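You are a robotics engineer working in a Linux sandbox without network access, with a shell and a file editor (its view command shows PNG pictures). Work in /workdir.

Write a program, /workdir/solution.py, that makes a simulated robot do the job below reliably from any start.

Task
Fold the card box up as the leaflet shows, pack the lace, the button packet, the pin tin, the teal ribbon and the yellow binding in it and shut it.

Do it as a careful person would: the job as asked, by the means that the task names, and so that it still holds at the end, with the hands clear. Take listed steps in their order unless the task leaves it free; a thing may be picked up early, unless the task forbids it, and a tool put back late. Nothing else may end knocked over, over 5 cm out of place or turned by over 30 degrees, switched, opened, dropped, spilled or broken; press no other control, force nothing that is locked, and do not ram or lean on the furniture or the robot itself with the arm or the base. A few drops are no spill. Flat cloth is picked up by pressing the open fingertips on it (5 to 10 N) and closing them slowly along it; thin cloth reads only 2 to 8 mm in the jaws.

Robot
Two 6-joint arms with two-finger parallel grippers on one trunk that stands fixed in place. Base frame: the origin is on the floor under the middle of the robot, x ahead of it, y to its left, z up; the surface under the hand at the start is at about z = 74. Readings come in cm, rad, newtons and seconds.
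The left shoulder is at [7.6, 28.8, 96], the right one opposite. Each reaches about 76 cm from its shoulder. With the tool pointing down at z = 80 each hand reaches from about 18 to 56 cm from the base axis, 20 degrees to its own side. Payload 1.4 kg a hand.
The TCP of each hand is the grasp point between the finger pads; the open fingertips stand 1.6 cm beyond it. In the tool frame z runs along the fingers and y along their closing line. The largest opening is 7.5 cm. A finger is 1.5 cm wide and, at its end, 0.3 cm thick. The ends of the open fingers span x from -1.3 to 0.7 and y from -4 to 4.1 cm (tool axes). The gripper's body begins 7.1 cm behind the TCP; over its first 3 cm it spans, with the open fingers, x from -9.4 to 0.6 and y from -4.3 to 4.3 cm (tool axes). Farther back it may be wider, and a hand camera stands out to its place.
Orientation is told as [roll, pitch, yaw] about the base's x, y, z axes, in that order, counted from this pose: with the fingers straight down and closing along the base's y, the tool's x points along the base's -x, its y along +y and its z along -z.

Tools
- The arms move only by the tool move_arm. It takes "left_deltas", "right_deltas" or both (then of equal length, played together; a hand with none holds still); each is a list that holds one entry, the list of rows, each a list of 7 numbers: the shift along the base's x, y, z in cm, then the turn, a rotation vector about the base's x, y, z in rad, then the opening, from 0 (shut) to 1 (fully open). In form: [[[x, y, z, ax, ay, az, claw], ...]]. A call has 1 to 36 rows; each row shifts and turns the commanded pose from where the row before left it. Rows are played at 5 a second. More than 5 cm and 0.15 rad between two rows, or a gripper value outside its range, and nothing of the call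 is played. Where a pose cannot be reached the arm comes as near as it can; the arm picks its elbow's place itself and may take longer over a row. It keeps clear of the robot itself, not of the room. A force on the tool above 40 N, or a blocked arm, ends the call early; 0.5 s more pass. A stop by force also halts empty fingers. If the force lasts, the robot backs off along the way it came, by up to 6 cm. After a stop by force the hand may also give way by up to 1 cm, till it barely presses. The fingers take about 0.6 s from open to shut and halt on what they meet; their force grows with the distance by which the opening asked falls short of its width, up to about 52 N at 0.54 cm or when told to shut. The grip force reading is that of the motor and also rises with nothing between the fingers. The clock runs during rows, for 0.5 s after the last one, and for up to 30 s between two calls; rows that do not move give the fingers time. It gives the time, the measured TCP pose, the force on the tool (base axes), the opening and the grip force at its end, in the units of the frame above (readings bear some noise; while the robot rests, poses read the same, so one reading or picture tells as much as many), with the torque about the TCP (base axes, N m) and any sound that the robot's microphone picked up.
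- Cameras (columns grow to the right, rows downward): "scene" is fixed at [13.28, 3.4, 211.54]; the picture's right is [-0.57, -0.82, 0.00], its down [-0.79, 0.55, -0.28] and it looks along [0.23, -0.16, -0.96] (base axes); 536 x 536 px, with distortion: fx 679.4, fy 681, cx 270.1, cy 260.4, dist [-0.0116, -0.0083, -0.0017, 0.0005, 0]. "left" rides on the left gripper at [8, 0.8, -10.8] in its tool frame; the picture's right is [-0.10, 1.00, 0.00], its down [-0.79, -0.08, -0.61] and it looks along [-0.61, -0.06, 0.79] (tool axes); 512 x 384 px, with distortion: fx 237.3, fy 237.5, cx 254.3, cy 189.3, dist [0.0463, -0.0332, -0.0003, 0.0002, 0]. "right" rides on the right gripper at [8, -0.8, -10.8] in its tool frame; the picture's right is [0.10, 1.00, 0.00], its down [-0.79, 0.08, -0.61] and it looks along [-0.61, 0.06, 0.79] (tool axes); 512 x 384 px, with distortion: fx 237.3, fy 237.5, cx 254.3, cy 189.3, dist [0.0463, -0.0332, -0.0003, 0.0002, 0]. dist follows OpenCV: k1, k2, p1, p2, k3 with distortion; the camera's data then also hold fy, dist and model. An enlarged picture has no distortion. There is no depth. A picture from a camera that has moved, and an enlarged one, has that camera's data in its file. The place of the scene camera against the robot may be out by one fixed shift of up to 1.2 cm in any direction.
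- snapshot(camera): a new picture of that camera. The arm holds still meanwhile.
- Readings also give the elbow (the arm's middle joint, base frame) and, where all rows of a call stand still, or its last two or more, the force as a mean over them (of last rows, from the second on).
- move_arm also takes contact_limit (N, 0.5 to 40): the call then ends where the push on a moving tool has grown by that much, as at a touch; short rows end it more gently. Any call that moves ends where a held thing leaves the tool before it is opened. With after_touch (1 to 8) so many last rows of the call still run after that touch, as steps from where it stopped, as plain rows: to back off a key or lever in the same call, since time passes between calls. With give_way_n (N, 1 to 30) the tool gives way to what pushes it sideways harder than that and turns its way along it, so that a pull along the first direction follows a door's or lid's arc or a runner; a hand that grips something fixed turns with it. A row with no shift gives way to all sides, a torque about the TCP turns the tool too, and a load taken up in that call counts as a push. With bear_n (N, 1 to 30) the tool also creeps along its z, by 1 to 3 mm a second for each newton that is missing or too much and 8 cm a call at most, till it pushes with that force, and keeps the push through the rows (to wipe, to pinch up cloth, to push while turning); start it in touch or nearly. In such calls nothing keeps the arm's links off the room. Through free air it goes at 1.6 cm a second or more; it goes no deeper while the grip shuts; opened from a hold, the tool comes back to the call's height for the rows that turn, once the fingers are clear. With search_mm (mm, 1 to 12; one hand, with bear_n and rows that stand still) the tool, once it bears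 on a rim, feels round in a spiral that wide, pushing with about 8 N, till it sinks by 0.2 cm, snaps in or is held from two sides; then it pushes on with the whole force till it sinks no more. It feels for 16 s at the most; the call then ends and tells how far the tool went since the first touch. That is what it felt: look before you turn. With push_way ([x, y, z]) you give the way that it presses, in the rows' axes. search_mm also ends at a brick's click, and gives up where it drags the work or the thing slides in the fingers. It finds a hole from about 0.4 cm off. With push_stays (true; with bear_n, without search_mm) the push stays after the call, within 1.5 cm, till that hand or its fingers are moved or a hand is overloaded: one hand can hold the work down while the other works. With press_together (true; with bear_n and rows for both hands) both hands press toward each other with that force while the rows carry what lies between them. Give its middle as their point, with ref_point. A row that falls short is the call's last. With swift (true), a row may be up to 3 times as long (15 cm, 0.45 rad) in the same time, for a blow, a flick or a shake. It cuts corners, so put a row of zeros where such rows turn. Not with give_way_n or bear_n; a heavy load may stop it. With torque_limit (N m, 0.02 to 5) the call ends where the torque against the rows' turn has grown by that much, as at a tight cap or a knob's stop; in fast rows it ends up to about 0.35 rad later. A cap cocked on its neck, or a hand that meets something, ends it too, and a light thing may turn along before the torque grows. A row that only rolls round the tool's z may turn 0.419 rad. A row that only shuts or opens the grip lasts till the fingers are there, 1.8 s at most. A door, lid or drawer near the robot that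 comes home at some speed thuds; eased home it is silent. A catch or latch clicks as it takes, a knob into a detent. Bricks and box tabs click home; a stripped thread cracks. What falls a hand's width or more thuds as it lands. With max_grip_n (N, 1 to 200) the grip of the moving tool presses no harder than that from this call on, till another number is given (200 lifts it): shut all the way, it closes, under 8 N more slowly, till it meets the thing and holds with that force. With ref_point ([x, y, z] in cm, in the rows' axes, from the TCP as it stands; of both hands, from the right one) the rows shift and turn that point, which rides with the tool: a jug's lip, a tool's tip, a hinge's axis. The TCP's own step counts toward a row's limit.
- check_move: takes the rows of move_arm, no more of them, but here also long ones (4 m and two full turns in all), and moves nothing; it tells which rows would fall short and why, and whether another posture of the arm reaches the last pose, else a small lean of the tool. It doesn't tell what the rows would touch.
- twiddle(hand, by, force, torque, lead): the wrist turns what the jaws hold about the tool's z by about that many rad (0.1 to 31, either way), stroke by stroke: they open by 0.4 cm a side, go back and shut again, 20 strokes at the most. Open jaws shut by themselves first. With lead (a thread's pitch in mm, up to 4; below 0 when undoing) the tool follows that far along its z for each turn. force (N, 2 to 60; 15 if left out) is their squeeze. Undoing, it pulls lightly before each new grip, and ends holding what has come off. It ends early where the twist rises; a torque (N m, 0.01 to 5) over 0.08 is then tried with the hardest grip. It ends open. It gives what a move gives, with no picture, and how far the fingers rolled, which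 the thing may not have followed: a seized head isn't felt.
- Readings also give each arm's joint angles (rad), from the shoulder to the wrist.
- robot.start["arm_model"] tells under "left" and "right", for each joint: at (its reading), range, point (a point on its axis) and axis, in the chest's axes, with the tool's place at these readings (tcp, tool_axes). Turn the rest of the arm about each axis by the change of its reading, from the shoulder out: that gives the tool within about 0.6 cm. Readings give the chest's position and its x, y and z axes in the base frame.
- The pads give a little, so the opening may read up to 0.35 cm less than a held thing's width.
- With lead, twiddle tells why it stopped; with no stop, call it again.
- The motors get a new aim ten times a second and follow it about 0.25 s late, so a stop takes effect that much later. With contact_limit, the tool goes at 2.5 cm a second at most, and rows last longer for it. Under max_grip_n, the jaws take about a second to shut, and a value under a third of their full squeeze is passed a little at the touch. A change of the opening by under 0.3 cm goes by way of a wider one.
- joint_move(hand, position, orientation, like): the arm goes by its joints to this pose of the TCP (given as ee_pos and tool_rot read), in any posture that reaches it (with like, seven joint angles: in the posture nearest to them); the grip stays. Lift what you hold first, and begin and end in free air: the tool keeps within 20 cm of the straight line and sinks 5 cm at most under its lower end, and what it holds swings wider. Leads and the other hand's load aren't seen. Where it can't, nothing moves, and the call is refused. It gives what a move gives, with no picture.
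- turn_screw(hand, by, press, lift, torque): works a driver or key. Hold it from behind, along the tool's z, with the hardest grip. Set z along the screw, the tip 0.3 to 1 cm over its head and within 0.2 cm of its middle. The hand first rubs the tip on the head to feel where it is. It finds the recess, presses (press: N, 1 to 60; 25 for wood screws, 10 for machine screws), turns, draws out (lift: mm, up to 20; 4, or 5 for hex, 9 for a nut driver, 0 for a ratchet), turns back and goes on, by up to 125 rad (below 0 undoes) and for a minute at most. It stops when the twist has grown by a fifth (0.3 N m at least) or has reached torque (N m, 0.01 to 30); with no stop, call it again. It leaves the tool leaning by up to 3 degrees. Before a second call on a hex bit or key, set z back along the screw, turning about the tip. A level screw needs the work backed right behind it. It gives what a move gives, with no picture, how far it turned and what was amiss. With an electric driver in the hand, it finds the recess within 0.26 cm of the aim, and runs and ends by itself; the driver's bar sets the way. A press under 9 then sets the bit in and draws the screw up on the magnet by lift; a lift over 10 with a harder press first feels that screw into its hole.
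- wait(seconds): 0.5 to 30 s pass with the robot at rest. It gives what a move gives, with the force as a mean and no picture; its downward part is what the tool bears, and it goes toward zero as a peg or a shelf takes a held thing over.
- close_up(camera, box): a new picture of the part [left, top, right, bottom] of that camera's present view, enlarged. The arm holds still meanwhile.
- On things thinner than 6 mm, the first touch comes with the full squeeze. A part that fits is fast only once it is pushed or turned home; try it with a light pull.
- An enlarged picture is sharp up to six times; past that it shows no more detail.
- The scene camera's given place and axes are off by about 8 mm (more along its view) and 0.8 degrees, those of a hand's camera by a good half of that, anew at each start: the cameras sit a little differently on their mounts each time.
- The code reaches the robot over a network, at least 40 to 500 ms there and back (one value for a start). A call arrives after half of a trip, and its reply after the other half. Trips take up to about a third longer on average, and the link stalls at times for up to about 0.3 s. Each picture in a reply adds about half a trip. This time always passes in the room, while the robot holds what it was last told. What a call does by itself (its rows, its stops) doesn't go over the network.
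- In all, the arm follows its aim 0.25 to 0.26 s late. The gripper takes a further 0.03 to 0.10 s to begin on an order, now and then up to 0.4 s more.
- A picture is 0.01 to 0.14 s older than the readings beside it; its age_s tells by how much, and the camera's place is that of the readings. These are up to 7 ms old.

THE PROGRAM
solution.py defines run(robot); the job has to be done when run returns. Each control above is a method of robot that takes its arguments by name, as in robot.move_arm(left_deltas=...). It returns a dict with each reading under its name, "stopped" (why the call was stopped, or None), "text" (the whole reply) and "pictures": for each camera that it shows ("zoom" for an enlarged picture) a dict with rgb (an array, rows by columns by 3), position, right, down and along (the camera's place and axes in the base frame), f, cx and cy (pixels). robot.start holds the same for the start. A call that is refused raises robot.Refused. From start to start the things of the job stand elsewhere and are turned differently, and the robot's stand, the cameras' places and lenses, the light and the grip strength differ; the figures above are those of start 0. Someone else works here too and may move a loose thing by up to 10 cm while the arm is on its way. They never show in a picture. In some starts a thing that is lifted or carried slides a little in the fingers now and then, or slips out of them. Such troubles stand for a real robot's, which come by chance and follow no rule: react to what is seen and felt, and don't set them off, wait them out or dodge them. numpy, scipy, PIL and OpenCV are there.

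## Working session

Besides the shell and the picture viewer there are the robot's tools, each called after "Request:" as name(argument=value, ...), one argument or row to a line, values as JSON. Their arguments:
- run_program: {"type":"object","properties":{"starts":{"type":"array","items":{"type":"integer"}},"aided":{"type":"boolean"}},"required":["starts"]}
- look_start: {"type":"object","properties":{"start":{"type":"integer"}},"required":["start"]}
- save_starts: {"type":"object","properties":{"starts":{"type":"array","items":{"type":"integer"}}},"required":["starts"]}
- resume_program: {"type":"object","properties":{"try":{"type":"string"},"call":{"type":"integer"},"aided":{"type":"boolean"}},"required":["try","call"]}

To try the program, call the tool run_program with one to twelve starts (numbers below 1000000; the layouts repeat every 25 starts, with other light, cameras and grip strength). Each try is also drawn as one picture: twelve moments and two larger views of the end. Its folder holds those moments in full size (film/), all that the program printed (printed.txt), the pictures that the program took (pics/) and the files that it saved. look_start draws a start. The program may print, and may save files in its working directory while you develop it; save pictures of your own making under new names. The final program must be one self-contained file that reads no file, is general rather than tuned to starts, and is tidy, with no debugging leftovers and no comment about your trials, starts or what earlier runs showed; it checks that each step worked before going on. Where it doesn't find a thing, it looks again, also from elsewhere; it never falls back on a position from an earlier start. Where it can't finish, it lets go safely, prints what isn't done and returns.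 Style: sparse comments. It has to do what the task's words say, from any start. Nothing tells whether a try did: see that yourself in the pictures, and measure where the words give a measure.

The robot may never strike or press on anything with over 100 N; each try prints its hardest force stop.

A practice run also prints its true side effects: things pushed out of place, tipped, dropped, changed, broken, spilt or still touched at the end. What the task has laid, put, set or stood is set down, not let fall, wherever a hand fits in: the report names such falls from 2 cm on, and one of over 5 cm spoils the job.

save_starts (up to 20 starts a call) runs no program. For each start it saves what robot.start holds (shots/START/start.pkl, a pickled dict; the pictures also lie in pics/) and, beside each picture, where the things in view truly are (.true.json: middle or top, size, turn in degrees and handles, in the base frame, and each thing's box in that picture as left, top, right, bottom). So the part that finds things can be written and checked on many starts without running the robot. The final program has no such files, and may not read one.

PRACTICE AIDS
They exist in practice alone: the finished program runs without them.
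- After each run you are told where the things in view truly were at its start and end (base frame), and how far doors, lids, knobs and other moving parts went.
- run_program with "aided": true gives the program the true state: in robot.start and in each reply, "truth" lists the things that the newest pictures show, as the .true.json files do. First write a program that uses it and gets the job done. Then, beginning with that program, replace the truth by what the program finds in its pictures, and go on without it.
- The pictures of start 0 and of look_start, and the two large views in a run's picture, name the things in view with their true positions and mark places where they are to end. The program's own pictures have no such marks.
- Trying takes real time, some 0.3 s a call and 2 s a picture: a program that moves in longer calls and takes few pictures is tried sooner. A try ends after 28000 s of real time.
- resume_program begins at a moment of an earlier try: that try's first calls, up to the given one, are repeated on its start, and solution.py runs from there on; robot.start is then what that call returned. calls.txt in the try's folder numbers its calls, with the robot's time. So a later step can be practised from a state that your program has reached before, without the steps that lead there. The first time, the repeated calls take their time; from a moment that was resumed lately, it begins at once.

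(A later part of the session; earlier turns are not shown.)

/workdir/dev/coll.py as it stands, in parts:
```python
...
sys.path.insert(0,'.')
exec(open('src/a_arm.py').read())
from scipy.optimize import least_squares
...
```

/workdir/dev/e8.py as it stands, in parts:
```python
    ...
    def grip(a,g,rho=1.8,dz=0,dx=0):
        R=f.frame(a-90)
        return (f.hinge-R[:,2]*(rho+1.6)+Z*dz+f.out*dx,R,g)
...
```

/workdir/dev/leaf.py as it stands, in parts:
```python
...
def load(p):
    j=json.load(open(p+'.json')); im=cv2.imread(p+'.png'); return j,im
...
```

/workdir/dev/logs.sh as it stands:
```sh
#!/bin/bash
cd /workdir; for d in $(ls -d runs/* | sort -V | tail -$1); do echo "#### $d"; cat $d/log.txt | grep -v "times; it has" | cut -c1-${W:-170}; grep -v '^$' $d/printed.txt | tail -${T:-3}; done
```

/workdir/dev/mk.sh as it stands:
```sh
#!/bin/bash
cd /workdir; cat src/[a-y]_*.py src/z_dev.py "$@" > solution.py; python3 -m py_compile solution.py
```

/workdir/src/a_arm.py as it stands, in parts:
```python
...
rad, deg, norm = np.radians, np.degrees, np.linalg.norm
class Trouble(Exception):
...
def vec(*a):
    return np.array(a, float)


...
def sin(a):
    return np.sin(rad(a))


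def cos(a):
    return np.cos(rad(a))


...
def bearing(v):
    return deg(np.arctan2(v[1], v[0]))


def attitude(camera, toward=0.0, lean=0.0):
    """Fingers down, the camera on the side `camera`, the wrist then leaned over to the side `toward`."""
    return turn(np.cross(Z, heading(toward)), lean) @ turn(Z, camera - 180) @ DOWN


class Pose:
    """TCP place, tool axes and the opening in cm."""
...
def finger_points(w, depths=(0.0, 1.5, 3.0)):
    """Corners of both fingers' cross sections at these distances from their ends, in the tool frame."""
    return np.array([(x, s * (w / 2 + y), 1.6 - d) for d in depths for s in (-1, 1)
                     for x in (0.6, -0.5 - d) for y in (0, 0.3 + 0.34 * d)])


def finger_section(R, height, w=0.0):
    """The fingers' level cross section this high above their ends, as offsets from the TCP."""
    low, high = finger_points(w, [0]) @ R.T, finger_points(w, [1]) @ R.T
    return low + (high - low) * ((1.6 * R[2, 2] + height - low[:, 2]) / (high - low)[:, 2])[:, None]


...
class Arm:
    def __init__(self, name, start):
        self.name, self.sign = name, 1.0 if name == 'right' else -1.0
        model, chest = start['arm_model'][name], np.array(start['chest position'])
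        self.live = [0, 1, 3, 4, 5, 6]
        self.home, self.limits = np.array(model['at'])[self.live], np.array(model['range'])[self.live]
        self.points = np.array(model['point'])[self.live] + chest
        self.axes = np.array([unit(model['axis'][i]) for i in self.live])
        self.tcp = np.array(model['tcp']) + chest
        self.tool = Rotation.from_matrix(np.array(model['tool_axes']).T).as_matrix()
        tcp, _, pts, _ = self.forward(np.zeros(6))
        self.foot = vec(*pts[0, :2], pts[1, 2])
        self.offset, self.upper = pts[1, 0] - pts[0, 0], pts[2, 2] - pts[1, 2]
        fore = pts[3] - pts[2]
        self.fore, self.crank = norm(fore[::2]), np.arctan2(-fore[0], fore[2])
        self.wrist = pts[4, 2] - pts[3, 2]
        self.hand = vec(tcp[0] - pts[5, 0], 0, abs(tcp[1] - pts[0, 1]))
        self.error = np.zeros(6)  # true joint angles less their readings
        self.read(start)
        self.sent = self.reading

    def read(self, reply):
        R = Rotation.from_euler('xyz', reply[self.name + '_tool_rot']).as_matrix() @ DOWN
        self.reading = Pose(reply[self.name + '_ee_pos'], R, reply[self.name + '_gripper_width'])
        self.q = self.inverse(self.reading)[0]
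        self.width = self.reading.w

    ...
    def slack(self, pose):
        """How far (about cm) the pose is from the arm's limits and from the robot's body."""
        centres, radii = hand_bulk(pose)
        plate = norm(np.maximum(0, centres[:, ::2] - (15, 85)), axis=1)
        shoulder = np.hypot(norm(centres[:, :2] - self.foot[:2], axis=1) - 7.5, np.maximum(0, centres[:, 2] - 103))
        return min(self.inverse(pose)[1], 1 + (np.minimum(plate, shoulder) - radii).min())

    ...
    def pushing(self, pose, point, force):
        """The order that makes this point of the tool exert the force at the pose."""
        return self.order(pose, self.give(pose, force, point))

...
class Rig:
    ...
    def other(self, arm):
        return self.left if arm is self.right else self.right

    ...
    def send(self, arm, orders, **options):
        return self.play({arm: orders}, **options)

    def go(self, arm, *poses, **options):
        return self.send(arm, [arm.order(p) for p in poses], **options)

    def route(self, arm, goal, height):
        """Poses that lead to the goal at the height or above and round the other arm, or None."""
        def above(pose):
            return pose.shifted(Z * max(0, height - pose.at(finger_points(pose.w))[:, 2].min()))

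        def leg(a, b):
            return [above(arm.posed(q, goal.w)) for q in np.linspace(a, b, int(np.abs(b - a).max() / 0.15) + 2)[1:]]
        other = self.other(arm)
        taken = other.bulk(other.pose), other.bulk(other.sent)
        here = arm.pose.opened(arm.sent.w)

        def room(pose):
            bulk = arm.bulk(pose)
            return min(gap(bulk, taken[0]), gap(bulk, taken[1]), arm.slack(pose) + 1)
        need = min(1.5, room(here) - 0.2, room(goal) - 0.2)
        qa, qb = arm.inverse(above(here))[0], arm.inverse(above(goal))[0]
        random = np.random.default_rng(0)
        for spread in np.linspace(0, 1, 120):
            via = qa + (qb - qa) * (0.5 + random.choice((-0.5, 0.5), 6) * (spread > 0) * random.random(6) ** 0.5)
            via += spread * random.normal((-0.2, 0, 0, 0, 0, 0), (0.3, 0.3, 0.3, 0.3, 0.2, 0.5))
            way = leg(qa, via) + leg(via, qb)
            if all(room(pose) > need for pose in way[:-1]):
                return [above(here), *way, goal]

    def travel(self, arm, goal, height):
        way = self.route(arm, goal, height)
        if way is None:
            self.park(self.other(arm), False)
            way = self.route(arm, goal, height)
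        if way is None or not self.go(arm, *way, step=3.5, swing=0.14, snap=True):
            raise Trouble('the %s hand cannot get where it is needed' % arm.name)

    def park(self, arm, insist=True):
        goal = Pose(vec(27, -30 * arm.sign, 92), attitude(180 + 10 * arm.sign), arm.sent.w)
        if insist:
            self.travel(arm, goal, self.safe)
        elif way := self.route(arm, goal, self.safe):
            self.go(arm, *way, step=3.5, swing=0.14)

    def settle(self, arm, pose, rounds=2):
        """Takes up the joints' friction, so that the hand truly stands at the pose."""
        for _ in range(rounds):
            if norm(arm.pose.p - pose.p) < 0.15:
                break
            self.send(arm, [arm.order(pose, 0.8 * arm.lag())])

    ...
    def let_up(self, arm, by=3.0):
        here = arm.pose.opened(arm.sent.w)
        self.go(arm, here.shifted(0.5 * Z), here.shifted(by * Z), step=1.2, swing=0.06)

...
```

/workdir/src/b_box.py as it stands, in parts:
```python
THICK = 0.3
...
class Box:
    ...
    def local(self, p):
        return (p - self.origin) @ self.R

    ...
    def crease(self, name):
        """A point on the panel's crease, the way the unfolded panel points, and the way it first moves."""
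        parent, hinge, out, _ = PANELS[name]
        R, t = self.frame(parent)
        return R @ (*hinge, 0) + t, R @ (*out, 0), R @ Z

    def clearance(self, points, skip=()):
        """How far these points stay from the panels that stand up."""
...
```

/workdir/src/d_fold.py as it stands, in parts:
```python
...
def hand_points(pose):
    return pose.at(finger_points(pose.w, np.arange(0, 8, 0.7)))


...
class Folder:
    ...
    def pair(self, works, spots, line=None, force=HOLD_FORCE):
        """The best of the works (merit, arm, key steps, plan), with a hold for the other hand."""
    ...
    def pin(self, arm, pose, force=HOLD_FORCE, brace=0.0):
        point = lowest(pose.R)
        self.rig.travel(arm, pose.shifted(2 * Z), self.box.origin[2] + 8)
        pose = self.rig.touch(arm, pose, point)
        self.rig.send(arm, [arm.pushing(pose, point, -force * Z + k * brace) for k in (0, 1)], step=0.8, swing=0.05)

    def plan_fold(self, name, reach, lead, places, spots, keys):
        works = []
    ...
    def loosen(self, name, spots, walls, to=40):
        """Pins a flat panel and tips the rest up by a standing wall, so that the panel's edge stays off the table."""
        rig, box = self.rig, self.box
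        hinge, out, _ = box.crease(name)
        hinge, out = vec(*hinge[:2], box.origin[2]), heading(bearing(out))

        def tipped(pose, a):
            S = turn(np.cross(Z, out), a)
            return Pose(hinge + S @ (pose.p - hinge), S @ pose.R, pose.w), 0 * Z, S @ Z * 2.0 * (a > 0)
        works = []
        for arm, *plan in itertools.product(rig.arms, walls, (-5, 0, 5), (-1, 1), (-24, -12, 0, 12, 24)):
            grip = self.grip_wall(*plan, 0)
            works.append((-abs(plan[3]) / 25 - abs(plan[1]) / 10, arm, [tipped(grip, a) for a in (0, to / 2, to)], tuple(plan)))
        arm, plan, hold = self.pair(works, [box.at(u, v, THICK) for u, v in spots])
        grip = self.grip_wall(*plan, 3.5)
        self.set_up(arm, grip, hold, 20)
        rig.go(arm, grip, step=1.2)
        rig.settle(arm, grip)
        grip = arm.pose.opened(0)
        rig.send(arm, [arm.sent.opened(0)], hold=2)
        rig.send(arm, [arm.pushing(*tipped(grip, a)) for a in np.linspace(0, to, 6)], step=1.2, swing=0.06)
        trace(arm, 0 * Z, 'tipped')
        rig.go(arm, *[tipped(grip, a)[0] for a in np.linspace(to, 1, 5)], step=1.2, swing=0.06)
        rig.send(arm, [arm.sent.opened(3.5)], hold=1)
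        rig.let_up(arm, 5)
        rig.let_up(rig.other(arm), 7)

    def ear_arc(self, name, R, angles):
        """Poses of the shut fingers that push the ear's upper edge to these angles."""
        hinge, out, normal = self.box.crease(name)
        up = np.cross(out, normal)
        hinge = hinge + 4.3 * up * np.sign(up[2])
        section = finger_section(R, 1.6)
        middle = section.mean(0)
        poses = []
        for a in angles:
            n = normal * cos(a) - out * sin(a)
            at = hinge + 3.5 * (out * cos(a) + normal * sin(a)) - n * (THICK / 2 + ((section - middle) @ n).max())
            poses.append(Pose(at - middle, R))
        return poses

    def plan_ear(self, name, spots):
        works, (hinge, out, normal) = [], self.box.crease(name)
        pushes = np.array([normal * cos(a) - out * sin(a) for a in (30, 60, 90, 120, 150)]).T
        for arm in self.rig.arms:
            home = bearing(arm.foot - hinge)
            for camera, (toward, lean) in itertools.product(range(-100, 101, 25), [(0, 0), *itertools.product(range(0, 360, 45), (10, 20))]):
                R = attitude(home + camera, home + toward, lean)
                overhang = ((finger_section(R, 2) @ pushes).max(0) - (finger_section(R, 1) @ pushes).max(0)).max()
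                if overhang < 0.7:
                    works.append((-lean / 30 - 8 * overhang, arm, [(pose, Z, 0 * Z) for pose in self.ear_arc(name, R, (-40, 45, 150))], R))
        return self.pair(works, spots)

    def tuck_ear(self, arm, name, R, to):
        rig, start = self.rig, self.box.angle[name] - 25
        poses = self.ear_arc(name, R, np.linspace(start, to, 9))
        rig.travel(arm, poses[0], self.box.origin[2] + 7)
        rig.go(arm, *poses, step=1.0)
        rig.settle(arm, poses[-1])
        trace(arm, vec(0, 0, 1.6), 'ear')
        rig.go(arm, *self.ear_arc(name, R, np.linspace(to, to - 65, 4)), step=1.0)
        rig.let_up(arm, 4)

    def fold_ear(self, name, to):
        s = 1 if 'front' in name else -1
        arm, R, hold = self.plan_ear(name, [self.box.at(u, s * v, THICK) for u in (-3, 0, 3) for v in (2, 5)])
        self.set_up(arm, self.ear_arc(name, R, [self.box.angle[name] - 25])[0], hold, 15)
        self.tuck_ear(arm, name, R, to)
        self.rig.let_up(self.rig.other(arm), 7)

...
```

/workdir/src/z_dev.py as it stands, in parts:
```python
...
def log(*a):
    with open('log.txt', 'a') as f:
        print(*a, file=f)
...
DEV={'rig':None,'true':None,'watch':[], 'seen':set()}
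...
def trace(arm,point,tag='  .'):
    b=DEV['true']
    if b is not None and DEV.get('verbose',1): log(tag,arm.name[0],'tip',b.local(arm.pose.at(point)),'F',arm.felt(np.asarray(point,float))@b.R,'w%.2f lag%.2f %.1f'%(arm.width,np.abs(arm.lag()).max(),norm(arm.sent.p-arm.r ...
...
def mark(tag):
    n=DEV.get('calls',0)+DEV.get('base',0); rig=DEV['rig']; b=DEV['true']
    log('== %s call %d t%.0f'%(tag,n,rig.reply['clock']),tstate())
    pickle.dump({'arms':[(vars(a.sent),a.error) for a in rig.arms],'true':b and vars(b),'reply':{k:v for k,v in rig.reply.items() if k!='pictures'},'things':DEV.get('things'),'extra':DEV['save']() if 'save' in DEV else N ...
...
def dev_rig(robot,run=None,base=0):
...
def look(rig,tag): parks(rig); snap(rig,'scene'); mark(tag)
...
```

```bash
cd /workdir; cat dev/see0.py dev/cal1.py dev/h2.py
```

```text
import pickle,glob
for f in ('a_arm','b_box'): exec(open('/workdir/src/%s.py'%f).read())
np.set_printoptions(precision=2,suppress=True,linewidth=200)
class View:
    def __init__(self,pic):
        self.rgb=pic['rgb']; self.p=np.array(pic['position'],float)
        self.R=Rotation.from_matrix(np.c_[pic['right'],pic['down'],pic['along']]).as_matrix()
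        self.f=vec(pic['f'],pic.get('fy',pic['f'])); self.c=vec(pic['cx'],pic['cy']); self.dist=np.array(pic.get('dist',np.zeros(5)))
    def project(self,points,p=None,R=None):
        d=(points-(self.p if p is None else p))@(self.R if R is None else R)
        z=np.maximum(d[...,2],1e-3); x,y=d[...,0]/z,d[...,1]/z; r=np.minimum(x*x+y*y,2.0); k1,k2,p1,p2,_=self.dist; k=1+k1*r+k2*r*r
        return np.stack([x*k+2*p1*x*y+p2*(r+2*x*x),y*k+p1*(r+2*y*y)+2*p2*x*y],-1)*self.f+self.c
def sample(img,px): return cv2.remap(img,px[...,0].astype('f4'),px[...,1].astype('f4'),cv2.INTER_LINEAR,borderValue=np.nan)
def outline(step=.5):
    P=[];N=[]
    polys=[np.array(p[3],'f4') for p in PANELS.values()]
    for poly in polys:
        s=np.sign(cv2.contourArea(poly,True))
        for a,b in zip(poly,np.roll(poly,-1,0)):
            L=norm(b-a); n=s*vec(b[1]-a[1],a[0]-b[0])/L
            for t in (np.arange(int(L/step)+1)+.5)/(int(L/step)+1):
                p=a+t*(b-a)
                if all(cv2.pointPolygonTest(q,tuple(map(float,p+d*n)),False)<0 for q in polys for d in (.1,.3,.6,1.0)): P.append([*p,0]); N.append([*n,0])
    return np.array(P),np.array(N)
OP,ON=outline()
def fit(view,box,pivot,show=None):
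    img=cv2.GaussianBlur(view.rgb.astype('f4'),(0,0),.8); L=np.log(img+8); ch=np.dstack([L[...,0]-L[...,1],L[...,1]-L[...,2]])
    P=OP@box.R.T+box.origin; N=ON@box.R.T
    P[:,2]=box.origin[2]+np.where(((view.p-P)*N).sum(1)>0,.2,.3)
    inner=view.project(np.array([box.at(u,v,.3) for u in np.linspace(-8,8,12) for v in np.linspace(-16,30,30)]))[None]
    c=sample(ch,inner)[0]; c=c[np.isfinite(c[:,0])&(c.sum(1)>.25)]; tan=np.median(c,0)
    card=np.exp(-((ch-tan)**2/[.09**2,.15**2]).sum(2)/2).astype('f4'); warm=(img[...,0]-img[...,2]).astype('f4')
    hand=(img.max(2)<85)&(ch.sum(2)<.25); n,lab=cv2.connectedComponents(cv2.erode(hand.astype('u1'),np.ones((3,3)))); hand=cv2.dilate((lab==lab[-8,256]).astype('u1'),np.ones((11,11))).astype('f4')
    def cam(x):
        S=rot(x[3:]); return pivot+x[:3]+S@(view.p-pivot),S@view.R
    x=np.zeros(6); prior=1/vec(1,1,1,.06,.06,.06)
    for reach,sig in ((30,10),(24,6),(16,4),(10,2.5),(6,1.5),(4,1),(4,.7),(4,.7)):
        p,R=cam(x); px=view.project(P,p,R); T=np.cross(N,Z); t=view.project(P+.05*T,p,R)-px; n=np.c_[t[:,1],-t[:,0]]; n/=norm(n,axis=1)[:,None]+1e-9
        n*=np.sign(((view.project(P+.05*N,p,R)-px)*n).sum(1))[:,None]
        s=np.arange(-reach-4,reach+4.1,.5); grid=px[:,None]+s[None,:,None]*n[:,None]
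        C,Wm,H=sample(card,grid),sample(warm,grid),sample(hand,grid)
        i=np.arange(8,len(s)-8); drop=(Wm[:,i-2]-Wm[:,i+2])/np.maximum(Wm[:,i-6],15)
        sc=np.nan_to_num(drop*C[:,i-6]*(1-C[:,i+6])*(1-H[:,i]))*np.exp(-(s[i]/reach)**2/2)
        j=sc.argmax(1); k=np.arange(len(P)); ok=(sc[k,j]>.15)&(((P-p)@R[:,2])>3)
        w=np.clip(np.nan_to_num(drop),0,None)**2*(np.abs(np.arange(len(i))-j[:,None])<=3); off=(w*s[i]).sum(1)/(w.sum(1)+1e-9)
        tgt=(px+off[:,None]*n)[ok]; nn=n[ok]
        for _ in range(3):
            f=lambda x:((view.project(P[ok],*cam(x))-tgt)*nn).sum(1)
            r=f(x); J=np.array([(f(x+e*1e-4)-r)/1e-4 for e in np.eye(6)]).T; w=1/(1+(r/sig)**2)/sig**2/6
            A=(J.T*w)@J+np.diag(prior**2); x=x-np.linalg.solve(A,(J.T*w)@r+prior**2*x)
    if show is not None:
        im=view.rgb.copy()
        for q in view.project(P): cv2.circle(im,tuple(np.clip(q,-999,999).astype(int).tolist()),1,(255,0,0),-1)
        for q in view.project(P,*cam(x)): cv2.circle(im,tuple(np.clip(q,-999,999).astype(int).tolist()),1,(0,255,0),-1)
        show.append(im)
    return x,np.linalg.inv(A),(np.abs(r)<1.5).sum(),np.median(np.abs(r))
if __name__=='__main__':
    from PIL import Image
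    out={}; show=[]
    for s in (14,0,6,9):
        D,st=pickle.load(open('runs/053_start%d/cal.pkl'%s,'rb'))
        for d in D:
            for e in (d,d.get('loaded')):
                if e is None: continue
                b=Box([0,0,0],0); vars(b).update(e['box']); pose=Pose(**e['reading']); tip=pose.at(vec(0,0,1.6))
                x,C,n,m=fit(View(e['pic']),b,tip,show); e['fit']=x,C,n; e['cam']=View(e['pic']).p,View(e['pic']).R; del e['pic']
                print(s,e['arm'][0],'L' if e is not d else ' ',tip[:2],x[:3],deg(x[3:]),'sd',np.sqrt(np.diag(C))[:3],n,'%.2f'%m,'dz %.2f'%-d['z'])
        out[s]=D
    pickle.dump(out,open('/tmp/fits.pkl','wb'))
    W=Image.new('RGB',(1600,1200))
    for k,im in enumerate(show[::6][:16]): W.paste(Image.fromarray(im).resize((400,300)),(k%4*400,k//4*300))
    W.save('/tmp/a.png')
exec(open('/workdir/dev/see0.py').read().split("if __name__")[0])
from scipy.optimize import least_squares
out=pickle.load(open('/tmp/fits.pkl','rb')); st=pickle.load(open('shots/14/start.pkl','rb'))
def grav(arm,q):
    p,R,pts,axes=arm.forward(q); m=[(0.5*(pts[1]+pts[2]),8,2),(pts[2],5,2),(0.5*(pts[2]+pts[3]),5,3),(pts[3],4,3),(pts[4],4,4),(p+R@vec(-4,0,-10),8,6)]
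    return sum(np.cross(axes,c-pts)@(-w*Z)*(np.arange(6)<k) for c,w,k in m)
for mode in ('off','off+tool'):
  print(mode)
  for s,D in out.items():
    for name in ('left','right'):
        arm=Arm(name,st); E=[d for d in D if d['arm']==name and d['fit'][2]>50 and abs(d['Ft'][2])>.5]; T=[d for d in D if d['arm']==name and d['Ft'][2]<-1]
        def pred(d,x):
            r=Pose(**d['reading']); r0=arm.posed(d['q'],0); t=arm.posed(d['q']+x[:6],0)
            S=t.R@r0.R.T; tip=vec(0,0,1.6); return t.at(tip)-r0.at(tip)+r.R@x[12:15],rotvec(S),r,t.at(d['point'])-r0.at(d['point'])+r.R@x[12:15]
        def res(x,raw=False):
            o=[]
            for d in E:
                dp,dr,r,_=pred(d,x); Rc=d['cam'][1]; w=Rc@x[9:12]
                e=np.r_[dp+Rc@x[6:9]+np.cross(w,r.at(vec(0,0,1.6))-d['cam'][0]),dr+w]-d['fit'][0]
                C=d['fit'][1]*4+np.diag(vec(.1,.1,.1,.004,.004,.004)**2)
                o.append(e if raw else np.linalg.solve(np.linalg.cholesky(C),e))
            z=np.array([pred(d,x)[3][2]+d['z'] for d in T])
            if raw: return np.array(o),z
            return np.r_[np.ravel(o),z/.1,x/np.r_[[.05]*6,.5,.5,.8,[.01]*3,[1e-3 if mode=='off' else 1]*3]]
        o=least_squares(res,np.zeros(15),loss='soft_l1'); x=o.x; e,z=res(x,True)
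        print(s,name[0],len(E),'q',deg(x[:6]),'cam',x[6:9],deg(x[9:12]),x[12:],'| rms',np.sqrt((e[:,:3]**2).mean(0)),deg(np.sqrt((e[:,3:]**2).mean(0))),'z %.2f'%z.std(),'cost %.0f'%o.cost)
def run(robot):
  try:
    rig=dev_rig(robot); box=DEV['true']; rng=np.random.default_rng(int(box.origin[0]*10)); data=[]
    parks(rig); snap(rig,'scene'); zoom(rig,(0,7,0),32); pics=[]
    def keep(p): return {k:v for k,v in p.items()}
    for arm in rig.arms:
        n=0
        while n<10:
            p=box.at(rng.uniform(-12,12),rng.uniform(-7,7) if rng.random()<.6 else rng.uniform(17,25),.3); home=bearing(arm.foot-p)
            R=attitude(home+rng.uniform(-110,110),rng.uniform(0,360),rng.uniform(0,30)); pose=Pose.placing(lowest(R),p,R)
            if arm.slack(pose)<2 or arm.slack(pose.shifted(5*Z))<2 or p[0]>54 or gap(arm.bulk(pose),rig.other(arm).bulk(rig.other(arm).pose))<4: continue
            rig.travel(arm,pose.shifted(3*Z),82); n+=1
            r=rig.note(robot.snapshot(camera=arm.name)); d=dict(arm=arm.name,pic=r['pictures'][arm.name],q=arm.q,reading=vars(arm.reading),lag=arm.lag(),box=dict(vars(box)))
            t=rig.touch(arm,pose,lowest(R)); d['z']=t.at(lowest(R))[2]-74.3; d['point']=lowest(R); d['Ft']=arm.felt(lowest(R))
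            if n<=3:
                rig.bear(arm,t,lowest(R),-20*Z); r=rig.note(robot.snapshot(camera=arm.name))
                d['loaded']=dict(arm=arm.name,pic=r['pictures'][arm.name],q=arm.q,reading=vars(arm.reading),lag=arm.lag(),box=dict(vars(box)))
            rig.let_up(arm,3); data.append(d); log(arm.name,p,'dz %.2f'%d['z'],d['Ft'])
        rig.park(arm)
    pickle.dump((data,robot.start),open('cal.pkl','wb'))
  except Trouble as e: log(e)
```

View /workdir/runs/051_start14/film.png

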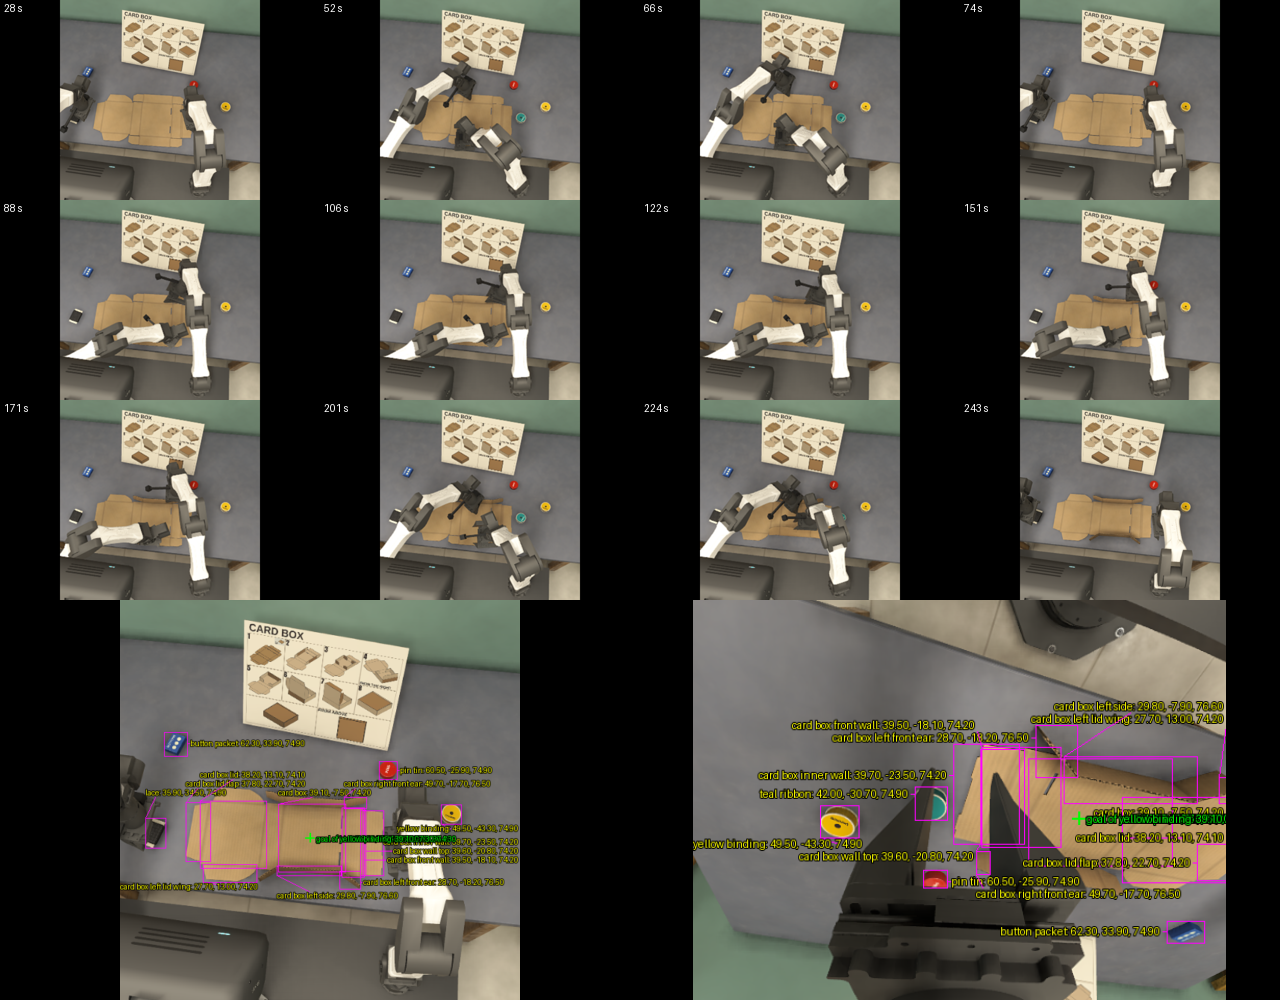

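```bash
cd /workdir; cat runs/052*/log.txt | cut -c1-200; cat runs/031_start14/solution.py | tail -60
```

```text
pair right  hold [-3.   5.   1.9] [ 0.  0. -1.] room 5.1 merit 5.9
ear r tip [-8.99 -6.98  2.76] F [ 6.88  2.73 -1.08] w0.01 lag0.16 5.6 (40.0 -6.4 8) nW100 nF21
== near front ear call 138 t282 (40.2 -6.4 9) nW88 fW85? nF4 fF-18? nB-34? fB-18? nw1 fw1
pair right  hold [0.  5.  1.9] [ 0.  0. -1.] room 3.9 merit 4.2
ear r tip [ 8.12 -7.7   4.03] F [-6.75  5.64 -0.4 ] w0.01 lag0.15 6.4 (39.7 -6.1 8 tilt(2, 74.4)) fW113 fF20
== far front ear call 154 t321 (39.3 -6.4 5) nW88 fW86? nF4 fF3 nB-34? fB-18? I1 nw1 fw1?
pair left  hold [ 0.  -5.   1.9] [ 0.  0. -1.] room 4.2 merit 4.7
ear l tip [-4.65  6.31  3.76] F [-0.42  0.75  1.8 ] w0.00 lag0.01 0.4 (39.3 -6.4 5) nW83 nB114
== near back ear call 170 t357 (39.3 -6.4 5) nW82 fW86? nF4 fF3 nB59? fB-18? I1 nw1 fw1?
pair left  hold [-3.37 -5.27  1.93] [-0.12  0.21 -0.97] room 4.3 merit 5.1
ear l tip [7.93 7.62 3.5 ] F [-6.79 -5.97 -1.18] w0.00 lag0.14 5.5 (38.4 -7.0 7 tilt(1, 74.3)) fW107 fB19
== far back ear call 186 t393 (37.9 -6.7 10) nW82 fW86? nF4 fF2? nB59? fB3? F1 nw1 fw1
pair right ('far wall', 5, -1, 0) hold [ -2.43 -10.1    1.92] [ 0.26 -0.39 -0.88] room 4.1 merit 5.3
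tipped r tip [ 9.35 -6.41  6.15] F [-0.1  -2.91 -0.48] w0.22 lag0.03 1.2 (38.3 -7.5 9 tilt(16, 77.6)) nW82 fW89 nF4 fF2 F1 T9 I7 B-2 L-0?
NOTE ['right hand out of reach, approached as far as the arm can: row 25 (row 25: the arm would meet the other arm; short by 1.2 cm and 0.07 rad)']
the right hand cannot get where it is needed
    T={t['name']:t for t in r.get('truth',[])}
    for k,v in TRUE.items():
        if 'card box '+k in T and b is not None:
            b.angle[v]=T['card box '+k]['now']; DEV['seen'].add(v)
    DEV.setdefault('things',{}).update({k:v for k,v in T.items() if not k.startswith('card')})
def tstate(names=None):
    b=DEV['true']
    if b is None: return ''
    return '(%.1f %.1f %.0f%s) '%(*b.origin[:2],b.yaw,' tilt%s'%(DEV['tilt'],) if DEV['tilt'][0] else '')+' '.join('%s%.0f%s'%(ABBR[n],b.angle[n],'' if n in DEV['seen'] else '?') for n in ABBR if (n in names if names else abs(b.angle[n])>1))
def trace(arm,point,tag='  .'):
    b=DEV['true']
    if b is not None and DEV.get('verbose',1): log(tag,arm.name[0],'tip',b.local(arm.pose.at(point)),'F',arm.felt(np.asarray(point,float))@b.R,'w%.2f lag%.2f %.1f'%(arm.width,np.abs(arm.lag()).max(),norm(arm.sent.p-arm.reading.p)),tstate(DEV['watch']))
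_note=Rig.note
def note2(self,reply):
    truth_in(reply); DEV['calls']=DEV.get('calls',0)+1
    notes=[l for l in reply['text'].split('\n') if not l.startswith(('clock','left_','right_','chest')) and 'allow a turn' not in l and 'stops so far' not in l and 'picture' not in l and l!='taken']
    if notes: log('NOTE',[n[:170] for n in notes])
    return _note(self,reply)
Rig.note=note2
import pickle,glob
def mark(tag):
    n=DEV.get('calls',0)+DEV.get('base',0); rig=DEV['rig']; b=DEV['true']
    log('== %s call %d t%.0f'%(tag,n,rig.reply['clock']),tstate())
    pickle.dump({'arms':[(vars(a.sent),a.error) for a in rig.arms],'true':b and vars(b),'reply':{k:v for k,v in rig.reply.items() if k!='pictures'},'things':DEV.get('things'),'extra':DEV['save']() if 'save' in DEV else None},open('state%d.pkl'%n,'wb'))
def zoom(rig,uvz=(0,0,2),half=20):
    sc=DEV['scene']; p=DEV['true'].at(*uvz); d=p-sc['position']; z=d@sc['along']
    c=sc['f']*np.array([d@sc['right'],d@sc['down']])/z+[sc['cx'],sc['cy']]; w=half*sc['f']/z
    rig.note(rig.robot.close_up(camera='scene',box=[int(c[0]-w),int(c[1]-w),int(c[0]+w),int(c[1]+w)]))
def snap(rig,name): rig.note(rig.robot.snapshot(camera=name))
def dev_rig(robot,run=None,base=0):
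    if run:
        S=DEV['loaded']=pickle.load(open(glob.glob('/workdir/runs/%s*/state%d.pkl'%(run,base))[0],'rb'))
        for k,v in S['reply'].items(): robot.start.setdefault(k,v)
    rig=DEV['rig']=Rig(robot); DEV['base']=base
    if run:
        for a,(s,e) in zip(rig.arms,S['arms']): a.sent=Pose(**s); a.error=e
        if S['true']: DEV['true']=Box([0,0,74],0); vars(DEV['true']).update(S['true']); DEV['tilt']=(0,0)
        DEV['things']=S['things']
    r=rig.note(robot.snapshot(camera='scene')); DEV['scene']=r['pictures']['scene']
    return rig
def park(rig,arm): rig.travel(arm,Pose(vec(31,-24*arm.sign,88),attitude(180+20*arm.sign)),84)
def run(robot):
    rig=dev_rig(robot,'026',264); box=DEV['true']; fo=Folder(rig,box)
    DEV['watch']=['front','top','inner','near wall','far wall','near front ear','far front ear']
    arm,plan,hold=fo.plan_fold('front',10,38,(-1.5,1.5),[box.at(u,v,.3) for u in (-1.5,0,1.5) for v in (3,5,7)],lambda c:[c.arc(0)[0],c.arc(60)[0]]+[s[0] for s in fo.roll_steps(c)[::3]]); log(plan)
    fo.pin(rig.other(arm),hold)
    c=Crease(box,'top',*plan[:3],5.1)
    fo.meet_edge(arm,c,True); fo.loosen(arm,c,13,(0,10,20,27,34,40,45)); mark('loosened')
    if box.angle['top']<1: return
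    c=Crease(box,'front',*plan)
    fo.bend(arm,c,0,95)
    zoom(rig); mark('raised')
    if box.angle['front']<20: return
    c=Crease(box,'front',*plan)
    steps=fo.roll_steps(c)
    rig.travel(arm,steps[0][0],74+11)
    rig.follow(arm,steps[1:8]); snap(rig,arm.name); mark('level')
    rig.follow(arm,steps[8:]); snap(rig,arm.name); mark('squeezed')
    rig.send(arm,[arm.sent.shifted(-1.5*Z)],step=.4); trace(arm,vec(0,0,1.6),'down')
    rig.send(arm,[arm.pose.opened(4)],snap=True,hold=2); rig.let_up(arm,6); snap(rig,arm.name); zoom(rig); mark('rolled')
```

```bash
cd /workdir; ls /tmp/fits.pkl && python3 dev/cal1.py
```

```text
/tmp/fits.pkl
off
14 l 8 q [-0.77 -1.25  2.37 -2.38 -0.73  5.46] cam [ 0.25  0.45 -0.45] [-0.46  0.12 -0.11] [-0.  0. -0.] | rms [0.21 0.2  0.17] [0.36 0.28 0.15] z 0.18 cost 25
14 r 7 q [ 0.36  0.49 -0.69  0.87  1.64  0.42] cam [-0.34 -0.05 -0.5 ] [-0.11 -0.12  0.03] [-0. -0. -0.] | rms [0.14 0.05 0.05] [0.12 0.2  0.25] z 0.09 cost 10
0 l 10 q [-0.71 -0.75  1.66 -1.63 -1.73  2.26] cam [-0.08 -0.12 -0.33] [ 0.1   0.   -0.02] [ 0. -0. -0.] | rms [0.11 0.08 0.13] [0.26 0.32 0.19] z 0.13 cost 16
0 r 10 q [-0.08 -0.68  1.29 -1.48 -0.56 -1.2 ] cam [ 0.14 -0.5  -0.36] [-0.01  0.12  0.09] [ 0. -0. -0.] | rms [0.09 0.14 0.16] [0.49 0.42 0.18] z 0.15 cost 25
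6 l 10 q [-0.31  0.63 -0.84  0.82  0.69  2.78] cam [ 0.32 -0.29 -1.15] [ 0.14  0.18 -0.11] [ 0.  0. -0.] | rms [0.1  0.11 0.08] [0.24 0.21 0.21] z 0.08 cost 13
6 r 9 q [-0.62  0.15  0.05 -0.44 -1.93 -0.89] cam [ 0.41 -0.01  1.45] [-0.07 -0.13 -0.49] [-0.  0. -0.] | rms [0.2  0.17 0.21] [0.54 0.75 0.37] z 0.15 cost 25
9 l 7 q [-1.63  3.79 -5.48  7.28 -0.13 -1.73] cam [-0.21  0.25 -1.27] [-0.45  0.12  0.32] [ 0. -0. -0.] | rms [0.46 0.99 0.26] [0.98 0.71 0.34] z 0.18 cost 61
9 r 5 q [ 0.5  -0.75  1.02 -2.41  0.01  0.46] cam [ 0.23 -0.52 -0.42] [-0.37  0.08  0.14] [-0. -0. -0.] | rms [0.2  0.18 0.12] [0.1  0.44 0.27] z 0.08 cost 11
off+tool
14 l 8 q [-0.74 -0.96  2.48 -2.78 -0.72  5.5 ] cam [ 0.05  0.19 -0.62] [-0.45  0.1  -0.1 ] [-0.35  0.17 -0.23] | rms [0.22 0.21 0.13] [0.36 0.28 0.15] z 0.14 cost 22
14 r 7 q [ 0.32  1.1  -0.86  0.48  1.69  0.43] cam [-0.2  -0.01 -0.41] [-0.12 -0.03  0.04] [ 0.07 -0.12 -0.4 ] | rms [0.09 0.08 0.08] [0.13 0.18 0.24] z 0.08 cost 8
0 l 10 q [-0.71 -0.31  1.56 -1.88 -1.75  2.2 ] cam [ 0.01 -0.15 -0.29] [ 0.03  0.   -0.07] [ 0.03 -0.09 -0.29] | rms [0.13 0.08 0.11] [0.26 0.36 0.18] z 0.11 cost 13
0 r 10 q [-0.16 -0.26  1.25 -1.81 -0.58 -1.24] cam [ 0.22 -0.5  -0.34] [-0.03  0.17  0.07] [ 0.   -0.1  -0.29] | rms [0.11 0.14 0.15] [0.46 0.46 0.18] z 0.15 cost 24
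6 l 10 q [-0.32  0.76 -0.7   0.54  0.68  2.88] cam [ 0.03 -0.23 -1.08] [ 0.15  0.1  -0.03] [ 0.05  0.32 -0.17] | rms [0.1  0.11 0.08] [0.24 0.21 0.21] z 0.07 cost 12
6 r 9 q [-0.67  0.65  0.37 -1.34 -1.92 -1.24] cam [ 0.04 -0.06  1.53] [ 0.02 -0.26 -0.24] [-0.02  0.34 -0.6 ] | rms [0.18 0.13 0.18] [0.47 0.68 0.35] z 0.12 cost 19
9 l 7 q [-1.53  4.65 -5.17  5.97 -0.07 -1.67] cam [-0.16  0.4  -1.15] [-0.28  0.29  0.37] [ 0.18 -0.11 -0.89] | rms [0.44 1.05 0.27] [0.99 0.7  0.37] z 0.17 cost 58
9 r 5 q [ 0.47 -0.53  1.15 -2.67 -0.01  0.54] cam [ 0.43 -0.55 -0.41] [-0.43  0.16  0.06] [-0.05 -0.18 -0.24] | rms [0.21 0.15 0.11] [0.08 0.49 0.27] z 0.06 cost 10
```

```bash
cd /workdir; python3 - <<'E'
import re
s=open('src/d_fold.py').read()
a=s.index('    def ear_arc'); b=s.index('    def fold_ear')
new='''    def ear_arc(self, name, R, angles):
        """Poses of the shut fingers that push the ear, low down, to these angles."""
        hinge, out, normal = self.box.crease(name)
        up = np.cross(out, normal)
        hinge = hinge + 0.9 * up * np.sign(up[2])
        end = R @ (0, 0, 1.6)
        touching = np.vstack([finger_points(0, [0]) @ R.T, finger_section(R, 3.5)]) - end
        poses = []
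        for a in angles:
            n = normal * cos(a) - out * sin(a)
            at = hinge + 4.0 * (out * cos(a) + normal * sin(a)) - n * (THICK / 2 + (touching @ n).max())
            poses.append(Pose(vec(*at[:2], hinge[2] + 0.3) - end, R))
        return poses

    def plan_ear(self, name, spots):
        works, (hinge, out, normal) = [], self.box.crease(name)
        pushes = np.array([normal * cos(a) - out * sin(a) for a in (10, 40, 110)]).T
        for arm in self.rig.arms:
            home = bearing(arm.foot - hinge)
            for camera, toward, lean in itertools.product(range(-100, 101, 20), range(0, 360, 30), (12, 22, 32)):
                R = attitude(home + camera, home + toward, lean)
                overhang = (finger_section(R, 2) @ pushes).max(0) - (finger_section(R, 1) @ pushes).max(0)
                if overhang[:2].max() < -0.03 and overhang[2] < 0.5:
                    poses = self.ear_arc(name, R, (-45, 45, 115))
                    if self.box.clearance(hand_points(poses[2]), [name]) > 0.5:
                        works.append((-lean / 30 - overhang[2], arm, [(pose, Z, 0 * Z) for pose in poses], R))
        return self.pair(works, spots)

    def tuck_ear(self, arm, name, R, to):
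        rig, start = self.rig, self.box.angle[name] - 22
        poses = self.ear_arc(name, R, np.linspace(start, to, 9))
        rig.travel(arm, poses[0], self.box.origin[2] + 7)
        rig.go(arm, *poses, step=1.5)
        rig.settle(arm, poses[-1])
        trace(arm, vec(0, 0, 1.6), 'ear')
        rig.go(arm, *self.ear_arc(name, R, np.linspace(to, to - 65, 4)), step=2.0)
        rig.let_up(arm, 4)

'''
s=s[:a]+new+s[b:]
s=s.replace("""        self.rig.send(arm, [arm.pushing(pose, point, -force * Z + k * brace) for k in (0, 1)], step=0.8, swing=0.05)
""","""        self.rig.send(arm, [arm.pushing(pose, point, -force * Z + k * brace) for k in (0, 1)], step=0.8, swing=0.05)
        trace(arm, point, 'pin')
""")
open('src/d_fold.py','w').write(s)
s=open('src/a_arm.py').read()
a=s.index('    def travel'); b=s.index('    def park')
s=s[:a]+'''    def travel(self, arm, goal, height):
        for attempt in range(3):
            way = self.route(arm, goal, height, 1.5 + attempt)
            if way is None and not self.other(arm).holding:
                self.park(self.other(arm), False)
                way = self.route(arm, goal, height)
            if way and self.go(arm, *way, step=4.5, swing=0.14, snap=True):
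                return
        raise Trouble('the %s hand cannot get where it is needed' % arm.name)

'''+s[b:]
s=s.replace("def route(self, arm, goal, height):","def route(self, arm, goal, height, margin=1.5):").replace("need = min(1.5, room(here)","need = min(margin, room(here)")
s=s.replace("        self.read(start)\n","        self.holding = False\n        self.read(start)\n")
open('src/a_arm.py','w').write(s)
s=open('src/z_dev.py').read()
s+='''
CAL={14:([-.74,-1.25,2.37,-2.38,-.73,5.46],[.36,.49,-.69,.87,1.64,.42])}
def calibrated(rig,s=14):
    for a,e in zip(rig.arms,CAL[s]): a.error=rad(e)
'''
open('src/z_dev.py','w').write(s)
E
cat > dev/g7.py <<'E'
def run(robot):
  try:
    rig=dev_rig(robot,'051',121); calibrated(rig); box=DEV['true']; fo=Folder(rig,box); fo.table_edge=22
    for end in ('front','back'):
      for side in ('near','far'):
        name='%s %s ear'%(side,end); DEV['watch']=[name,side+' wall']
        fo.fold_ear(name,112); mark(name)
    look(rig,'ears')
    DEV['watch']=['front','top','inner','near wall','far wall','near front ear','far front ear','back','lid']
    fo.loosen('front',[(u,-10.0) for u in (-2,0,2)],('near wall','far wall')); look(rig,'front loose')
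  except Trouble as e: log(e)
E
sed -i 's/for arm, \*plan in itertools.product(rig.arms, walls, (-5, 0, 5), (-1, 1), (-24, -12, 0, 12, 24)):/for arm, *plan in itertools.product(rig.arms, walls, (-5, 0, 5), (-1, 1), (-24, -12, 0, 12, 24)):/' src/d_fold.py
python3 - <<'E'
s=open('/workdir/src/d_fold.py').read()
s=s.replace("""            works.append((-abs(plan[3]) / 25 - abs(plan[1]) / 10, arm, [tipped(grip, a) for a in (0, to / 2, to)], tuple(plan)))
""","""            if (hinge - grip.p) @ out > 11:
                works.append((-abs(plan[3]) / 25 - abs(plan[1]) / 10, arm, [tipped(grip, a) for a in (0, to / 2, to)], tuple(plan)))
""")
open('/workdir/src/d_fold.py','w').write(s)
E
dev/mk.sh dev/g7.py
```

```text
(no output)
```

Request:
resume_program(
  try="051",
  call=121,
  aided=true,
)

```text
refused: try: one of 045_start14, 046_start14, 047_start14, 048_start14, 049_start14, 050_start14, 051_start14, 052_start14, 053_start9, 053_start14, 053_start0, 053_start6
```

```bash
cd /workdir; W=200 dev/logs.sh 1
```

```text
#### runs/053_start14
NOTE ["left hand out of reach, approached as far as the arm can: row 3 (row 3: the arm would meet the robot's body; short by 0.5 cm and 0.017 rad)"]
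left [29.88 11.23 74.3 ] dz 0.06 [ 1.31 -0.75 -8.05]
NOTE ["left hand out of reach, approached as far as the arm can: row 2 (row 2: the arm would meet the robot's body; short by 0.4 cm and 0.0 rad)"]
NOTE ["left hand out of reach, approached as far as the arm can: row 1 (row 1: the arm would meet the robot's body; short by 0.7 cm and 0.017 rad)"]
left [25.75 15.53 74.3 ] dz 0.06 [0. 0. 0.]
left [35.01 13.24 74.3 ] dz -0.35 [-0.22  1.4   1.52]
left [38.37 12.89 74.3 ] dz 0.53 [ 0.23  1.06 -3.16]
left [46.76 14.14 74.3 ] dz -0.06 [-0.06  0.14 -0.8 ]
left [43.06 18.12 74.3 ] dz 0.01 [-0.18  0.18 -1.27]
left [43.12 -2.64 74.3 ] dz -0.03 [-0.47  0.35  0.  ]
left [46.99 18.5  74.3 ] dz -0.08 [ 0.29  0.19 -1.06]
left [26.4  14.22 74.3 ] dz -0.07 [ 0.13 -0.44 -2.86]
left [32.45 -6.56 74.3 ] dz 0.22 [-0.22 -0.23 -1.8 ]
right [48.67 -5.67 74.3 ] dz 0.14 [ 1.65  0.82 -3.95]
right [36.66 -7.75 74.3 ] dz 0.15 [ 0.56  1.29 -5.44]
right [29.18 -0.14 74.3 ] dz 0.26 [-0.79  1.58 -4.98]
right [44.02 -7.7  74.3 ] dz 0.01 [ 0.54  0.29 -3.24]
right [42.33 -8.36 74.3 ] dz -0.08 [ 0.41 -0.12 -2.86]
right [49.19 -2.65 74.3 ] dz 0.14 [ 1.14  0.93 -3.44]
right [31.64 13.38 74.3 ] dz 0.22 [ 1.11  1.21 -3.64]
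right [29.35 11.14 74.3 ] dz 0.12 [ 0.27  0.15 -2.79]
right [ 35.03 -10.61  74.3 ] dz 0.07 [ 3.07  2.59 -9.44]
right [ 42.58 -11.26  74.3 ] dz -0.12 [ 0.16 -0.08 -2.62]
```

Request:
resume_program(
  try="051_start14",
  call=121,
  aided=true,
)

```text
start 14: the program ran to its end; ended at 243 s after 1 calls; force stops 0; side effects: none; picture: runs/054_start14/film.png
truly, at the start (base frame, cm): card box middle [40.1, -4.6, 74.1], turned 10.0 degrees; lace middle [35.9, 34.5, 74.9], turned 166.0 degrees; card box inside top [40.1, -4.4, 74.3], turned 10.0 degrees; button packet middle [62.3, 33.9, 74.9], turned -16.0 degrees; pin tin middle [60.5, -25.9, 74.9], turned -12.0 degrees; teal ribbon middle [42.0, -30.7, 74.9], turned 151.0 degrees; yellow binding middle [49.5, -43.3, 74.9], turned 73.0 degrees; card box left back ear middle [26.9, 3.7, 74.1], turned to 0.0 degrees (shut 90.0, open 0.0); card box left lid wing middle [26.0, 14.1, 74.1], turned to 0.0 degrees (shut 90.0, open 0.0); card box back wall middle [38.2, 5.8, 74.1], turned to -0.0 degrees (shut 90.0, open 0.0); card box left side middle [28.7, -6.6, 74.1], turned to 0.0 degrees (shut 90.0, open 0.0); card box lid middle [36.4, 15.7, 74.1], turned to 0.0 degrees (shut 90.0, open 0.0); card box left front ear middle [30.6, -17.2, 74.1], turned to -0.0 degrees (shut 90.0, open 0.0); card box front wall middle [42.0, -15.0, 74.1], turned to -0.0 degrees (shut 90.0, open 0.0); card box wall top middle [42.5, -17.7, 74.1], turned to -0.0 degrees (shut 90.0, open 0.0); card box lid flap middle [34.7, 25.2, 74.1], turned to 0.0 degrees (shut 90.0, open 0.0)
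truly, at the end (base frame, cm): card box middle [39.1, -7.5, 74.2], turned 2.0 degrees; lace middle [35.9, 34.5, 74.9], turned 166.0 degrees; card box inside top [39.1, -7.3, 74.3], turned 2.0 degrees; button packet middle [62.3, 33.9, 74.9], turned -16.0 degrees; pin tin middle [60.5, -25.9, 74.9], turned -12.0 degrees; teal ribbon middle [42.0, -30.7, 74.9], turned 151.0 degrees; yellow binding middle [49.5, -43.3, 74.9], turned 73.0 degrees; card box left front ear middle [28.7, -18.2, 76.5], turned to -31.8 degrees (shut 90.0, open 0.0); card box lid flap middle [37.8, 22.7, 74.2], turned to 0.1 degrees (shut 90.0, open 0.0); card box inner wall middle [39.7, -23.5, 74.2], turned to -0.0 degrees (shut 90.0, open 0.0); card box wall top middle [39.6, -20.8, 74.2], turned to -0.0 degrees (shut 90.0, open 0.0); card box left lid wing middle [27.7, 13.0, 74.2], turned to 1.4 degrees (shut 90.0, open 0.0); card box front wall middle [39.5, -18.1, 74.2], turned to 0.1 degrees (shut 90.0, open 0.0); card box lid middle [38.2, 13.1, 74.1], turned to 0.0 degrees (shut 90.0, open 0.0); card box left side middle [29.8, -7.9, 76.6], turned to 87.9 degrees (shut 90.0, open 0.0); card box right front ear middle [49.7, -17.7, 76.5], turned to -17.8 degrees (shut 90.0, open 0.0)
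truly, parts that move: card box left back ear turns from 90 (shut) to 0 (open) degrees: 0 at the start, 0 to 0 on the way, 0 at the end; card box left lid wing turns from 90 (shut) to 0 (open) degrees: 0 at the start, 0 to 1.4 on the way, 1.4 at the end; card box back wall turns from 90 (shut) to 0 (open) degrees: -0 at the start, -0 to -0 on the way, -0 at the end; card box left side turns from 90 (shut) to 0 (open) degrees: 0 at the start, 0 to 87.9 on the way, 87.9 at the end; card box lid turns from 90 (shut) to 0 (open) degrees: 0 at the start, 0 to 0 on the way, 0 at the end; card box left front ear turns from 90 (shut) to 0 (open) degrees: -0 at the start, -31.8 to -0 on the way, -31.8 at the end; card box front wall turns from 90 (shut) to 0 (open) degrees: -0 at the start, -0 to 0.1 on the way, 0.1 at the end; card box wall top turns from 90 (shut) to 0 (open) degrees: -0 at the start, -0 to -0 on the way, -0 at the end
```

```bash
cd /workdir; W=200 dev/logs.sh 1
```

```text
#### runs/054_start14
the hands cannot both reach the box
```

```bash
cd /workdir; cat > dev/off.py <<'E'
import glob,pickle,time
for f in sorted(glob.glob('/workdir/src/*.py')): exec(open(f).read())
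def log(*a): print(*a)
class Fake:
    def __init__(s,n=14): s.start=pickle.load(open('/workdir/shots/%d/start.pkl'%n,'rb'))
def offline(run=None,base=0,n=14):
    rig=Rig(Fake(n)); box=None
    if run:
        S=pickle.load(open(glob.glob('/workdir/runs/%s*/state%d.pkl'%(run,base))[0],'rb'))
        box=Box([0,0,74],0); vars(box).update(S['true'])
    return rig,box
E
cat > /tmp/t.py <<'E'
exec(open('/workdir/dev/off.py').read())
rig,box=offline('051',121); fo=Folder(rig,box)
name='near front ear'
hinge,out,normal=box.crease(name); print(box.local(hinge),out,normal)
pushes = np.array([normal * cos(a) - out * sin(a) for a in (10, 40, 110)]).T
for arm in rig.arms:
    home = bearing(arm.foot - hinge)
    for camera, toward, lean in itertools.product(range(-100, 101, 20), range(0, 360, 30), (12, 22, 32)):
        R = attitude(home + camera, home + toward, lean)
        overhang = (finger_section(R, 2) @ pushes).max(0) - (finger_section(R, 1) @ pushes).max(0)
        if overhang[:2].max() < -0.03 and overhang[2] < 0.5:
            poses = fo.ear_arc(name, R, (-45, 45, 115))
            print(arm.name,camera,toward,lean,overhang,box.clearance(hand_points(poses[2]), [name]),[round(arm.slack(p),1) for p in poses])
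E
python3 /tmp/t.py | awk 'NR%4==1' | head -50
```

```text
[-9.16 -7.83  0.35] [ 0.03 -1.    0.  ] [1.   0.03 0.04]
left -100 120 32 [-0.39 -0.39  0.25] 1.0639782250462944 [np.float64(-6.4), np.float64(-9.8), np.float64(-7.4)]
left -80 120 22 [-0.08 -0.33  0.09] 0.7968994800126732 [np.float64(-5.3), np.float64(-8.7), np.float64(-5.2)]
left -60 120 32 [-0.11 -0.46 -0.06] 1.6492757563311795 [np.float64(-4.9), np.float64(-12.5), np.float64(-8.6)]
left -40 120 32 [-0.04 -0.33 -0.15] 1.1227542351991417 [np.float64(-4.9), np.float64(-13.5), np.float64(-9.7)]
```

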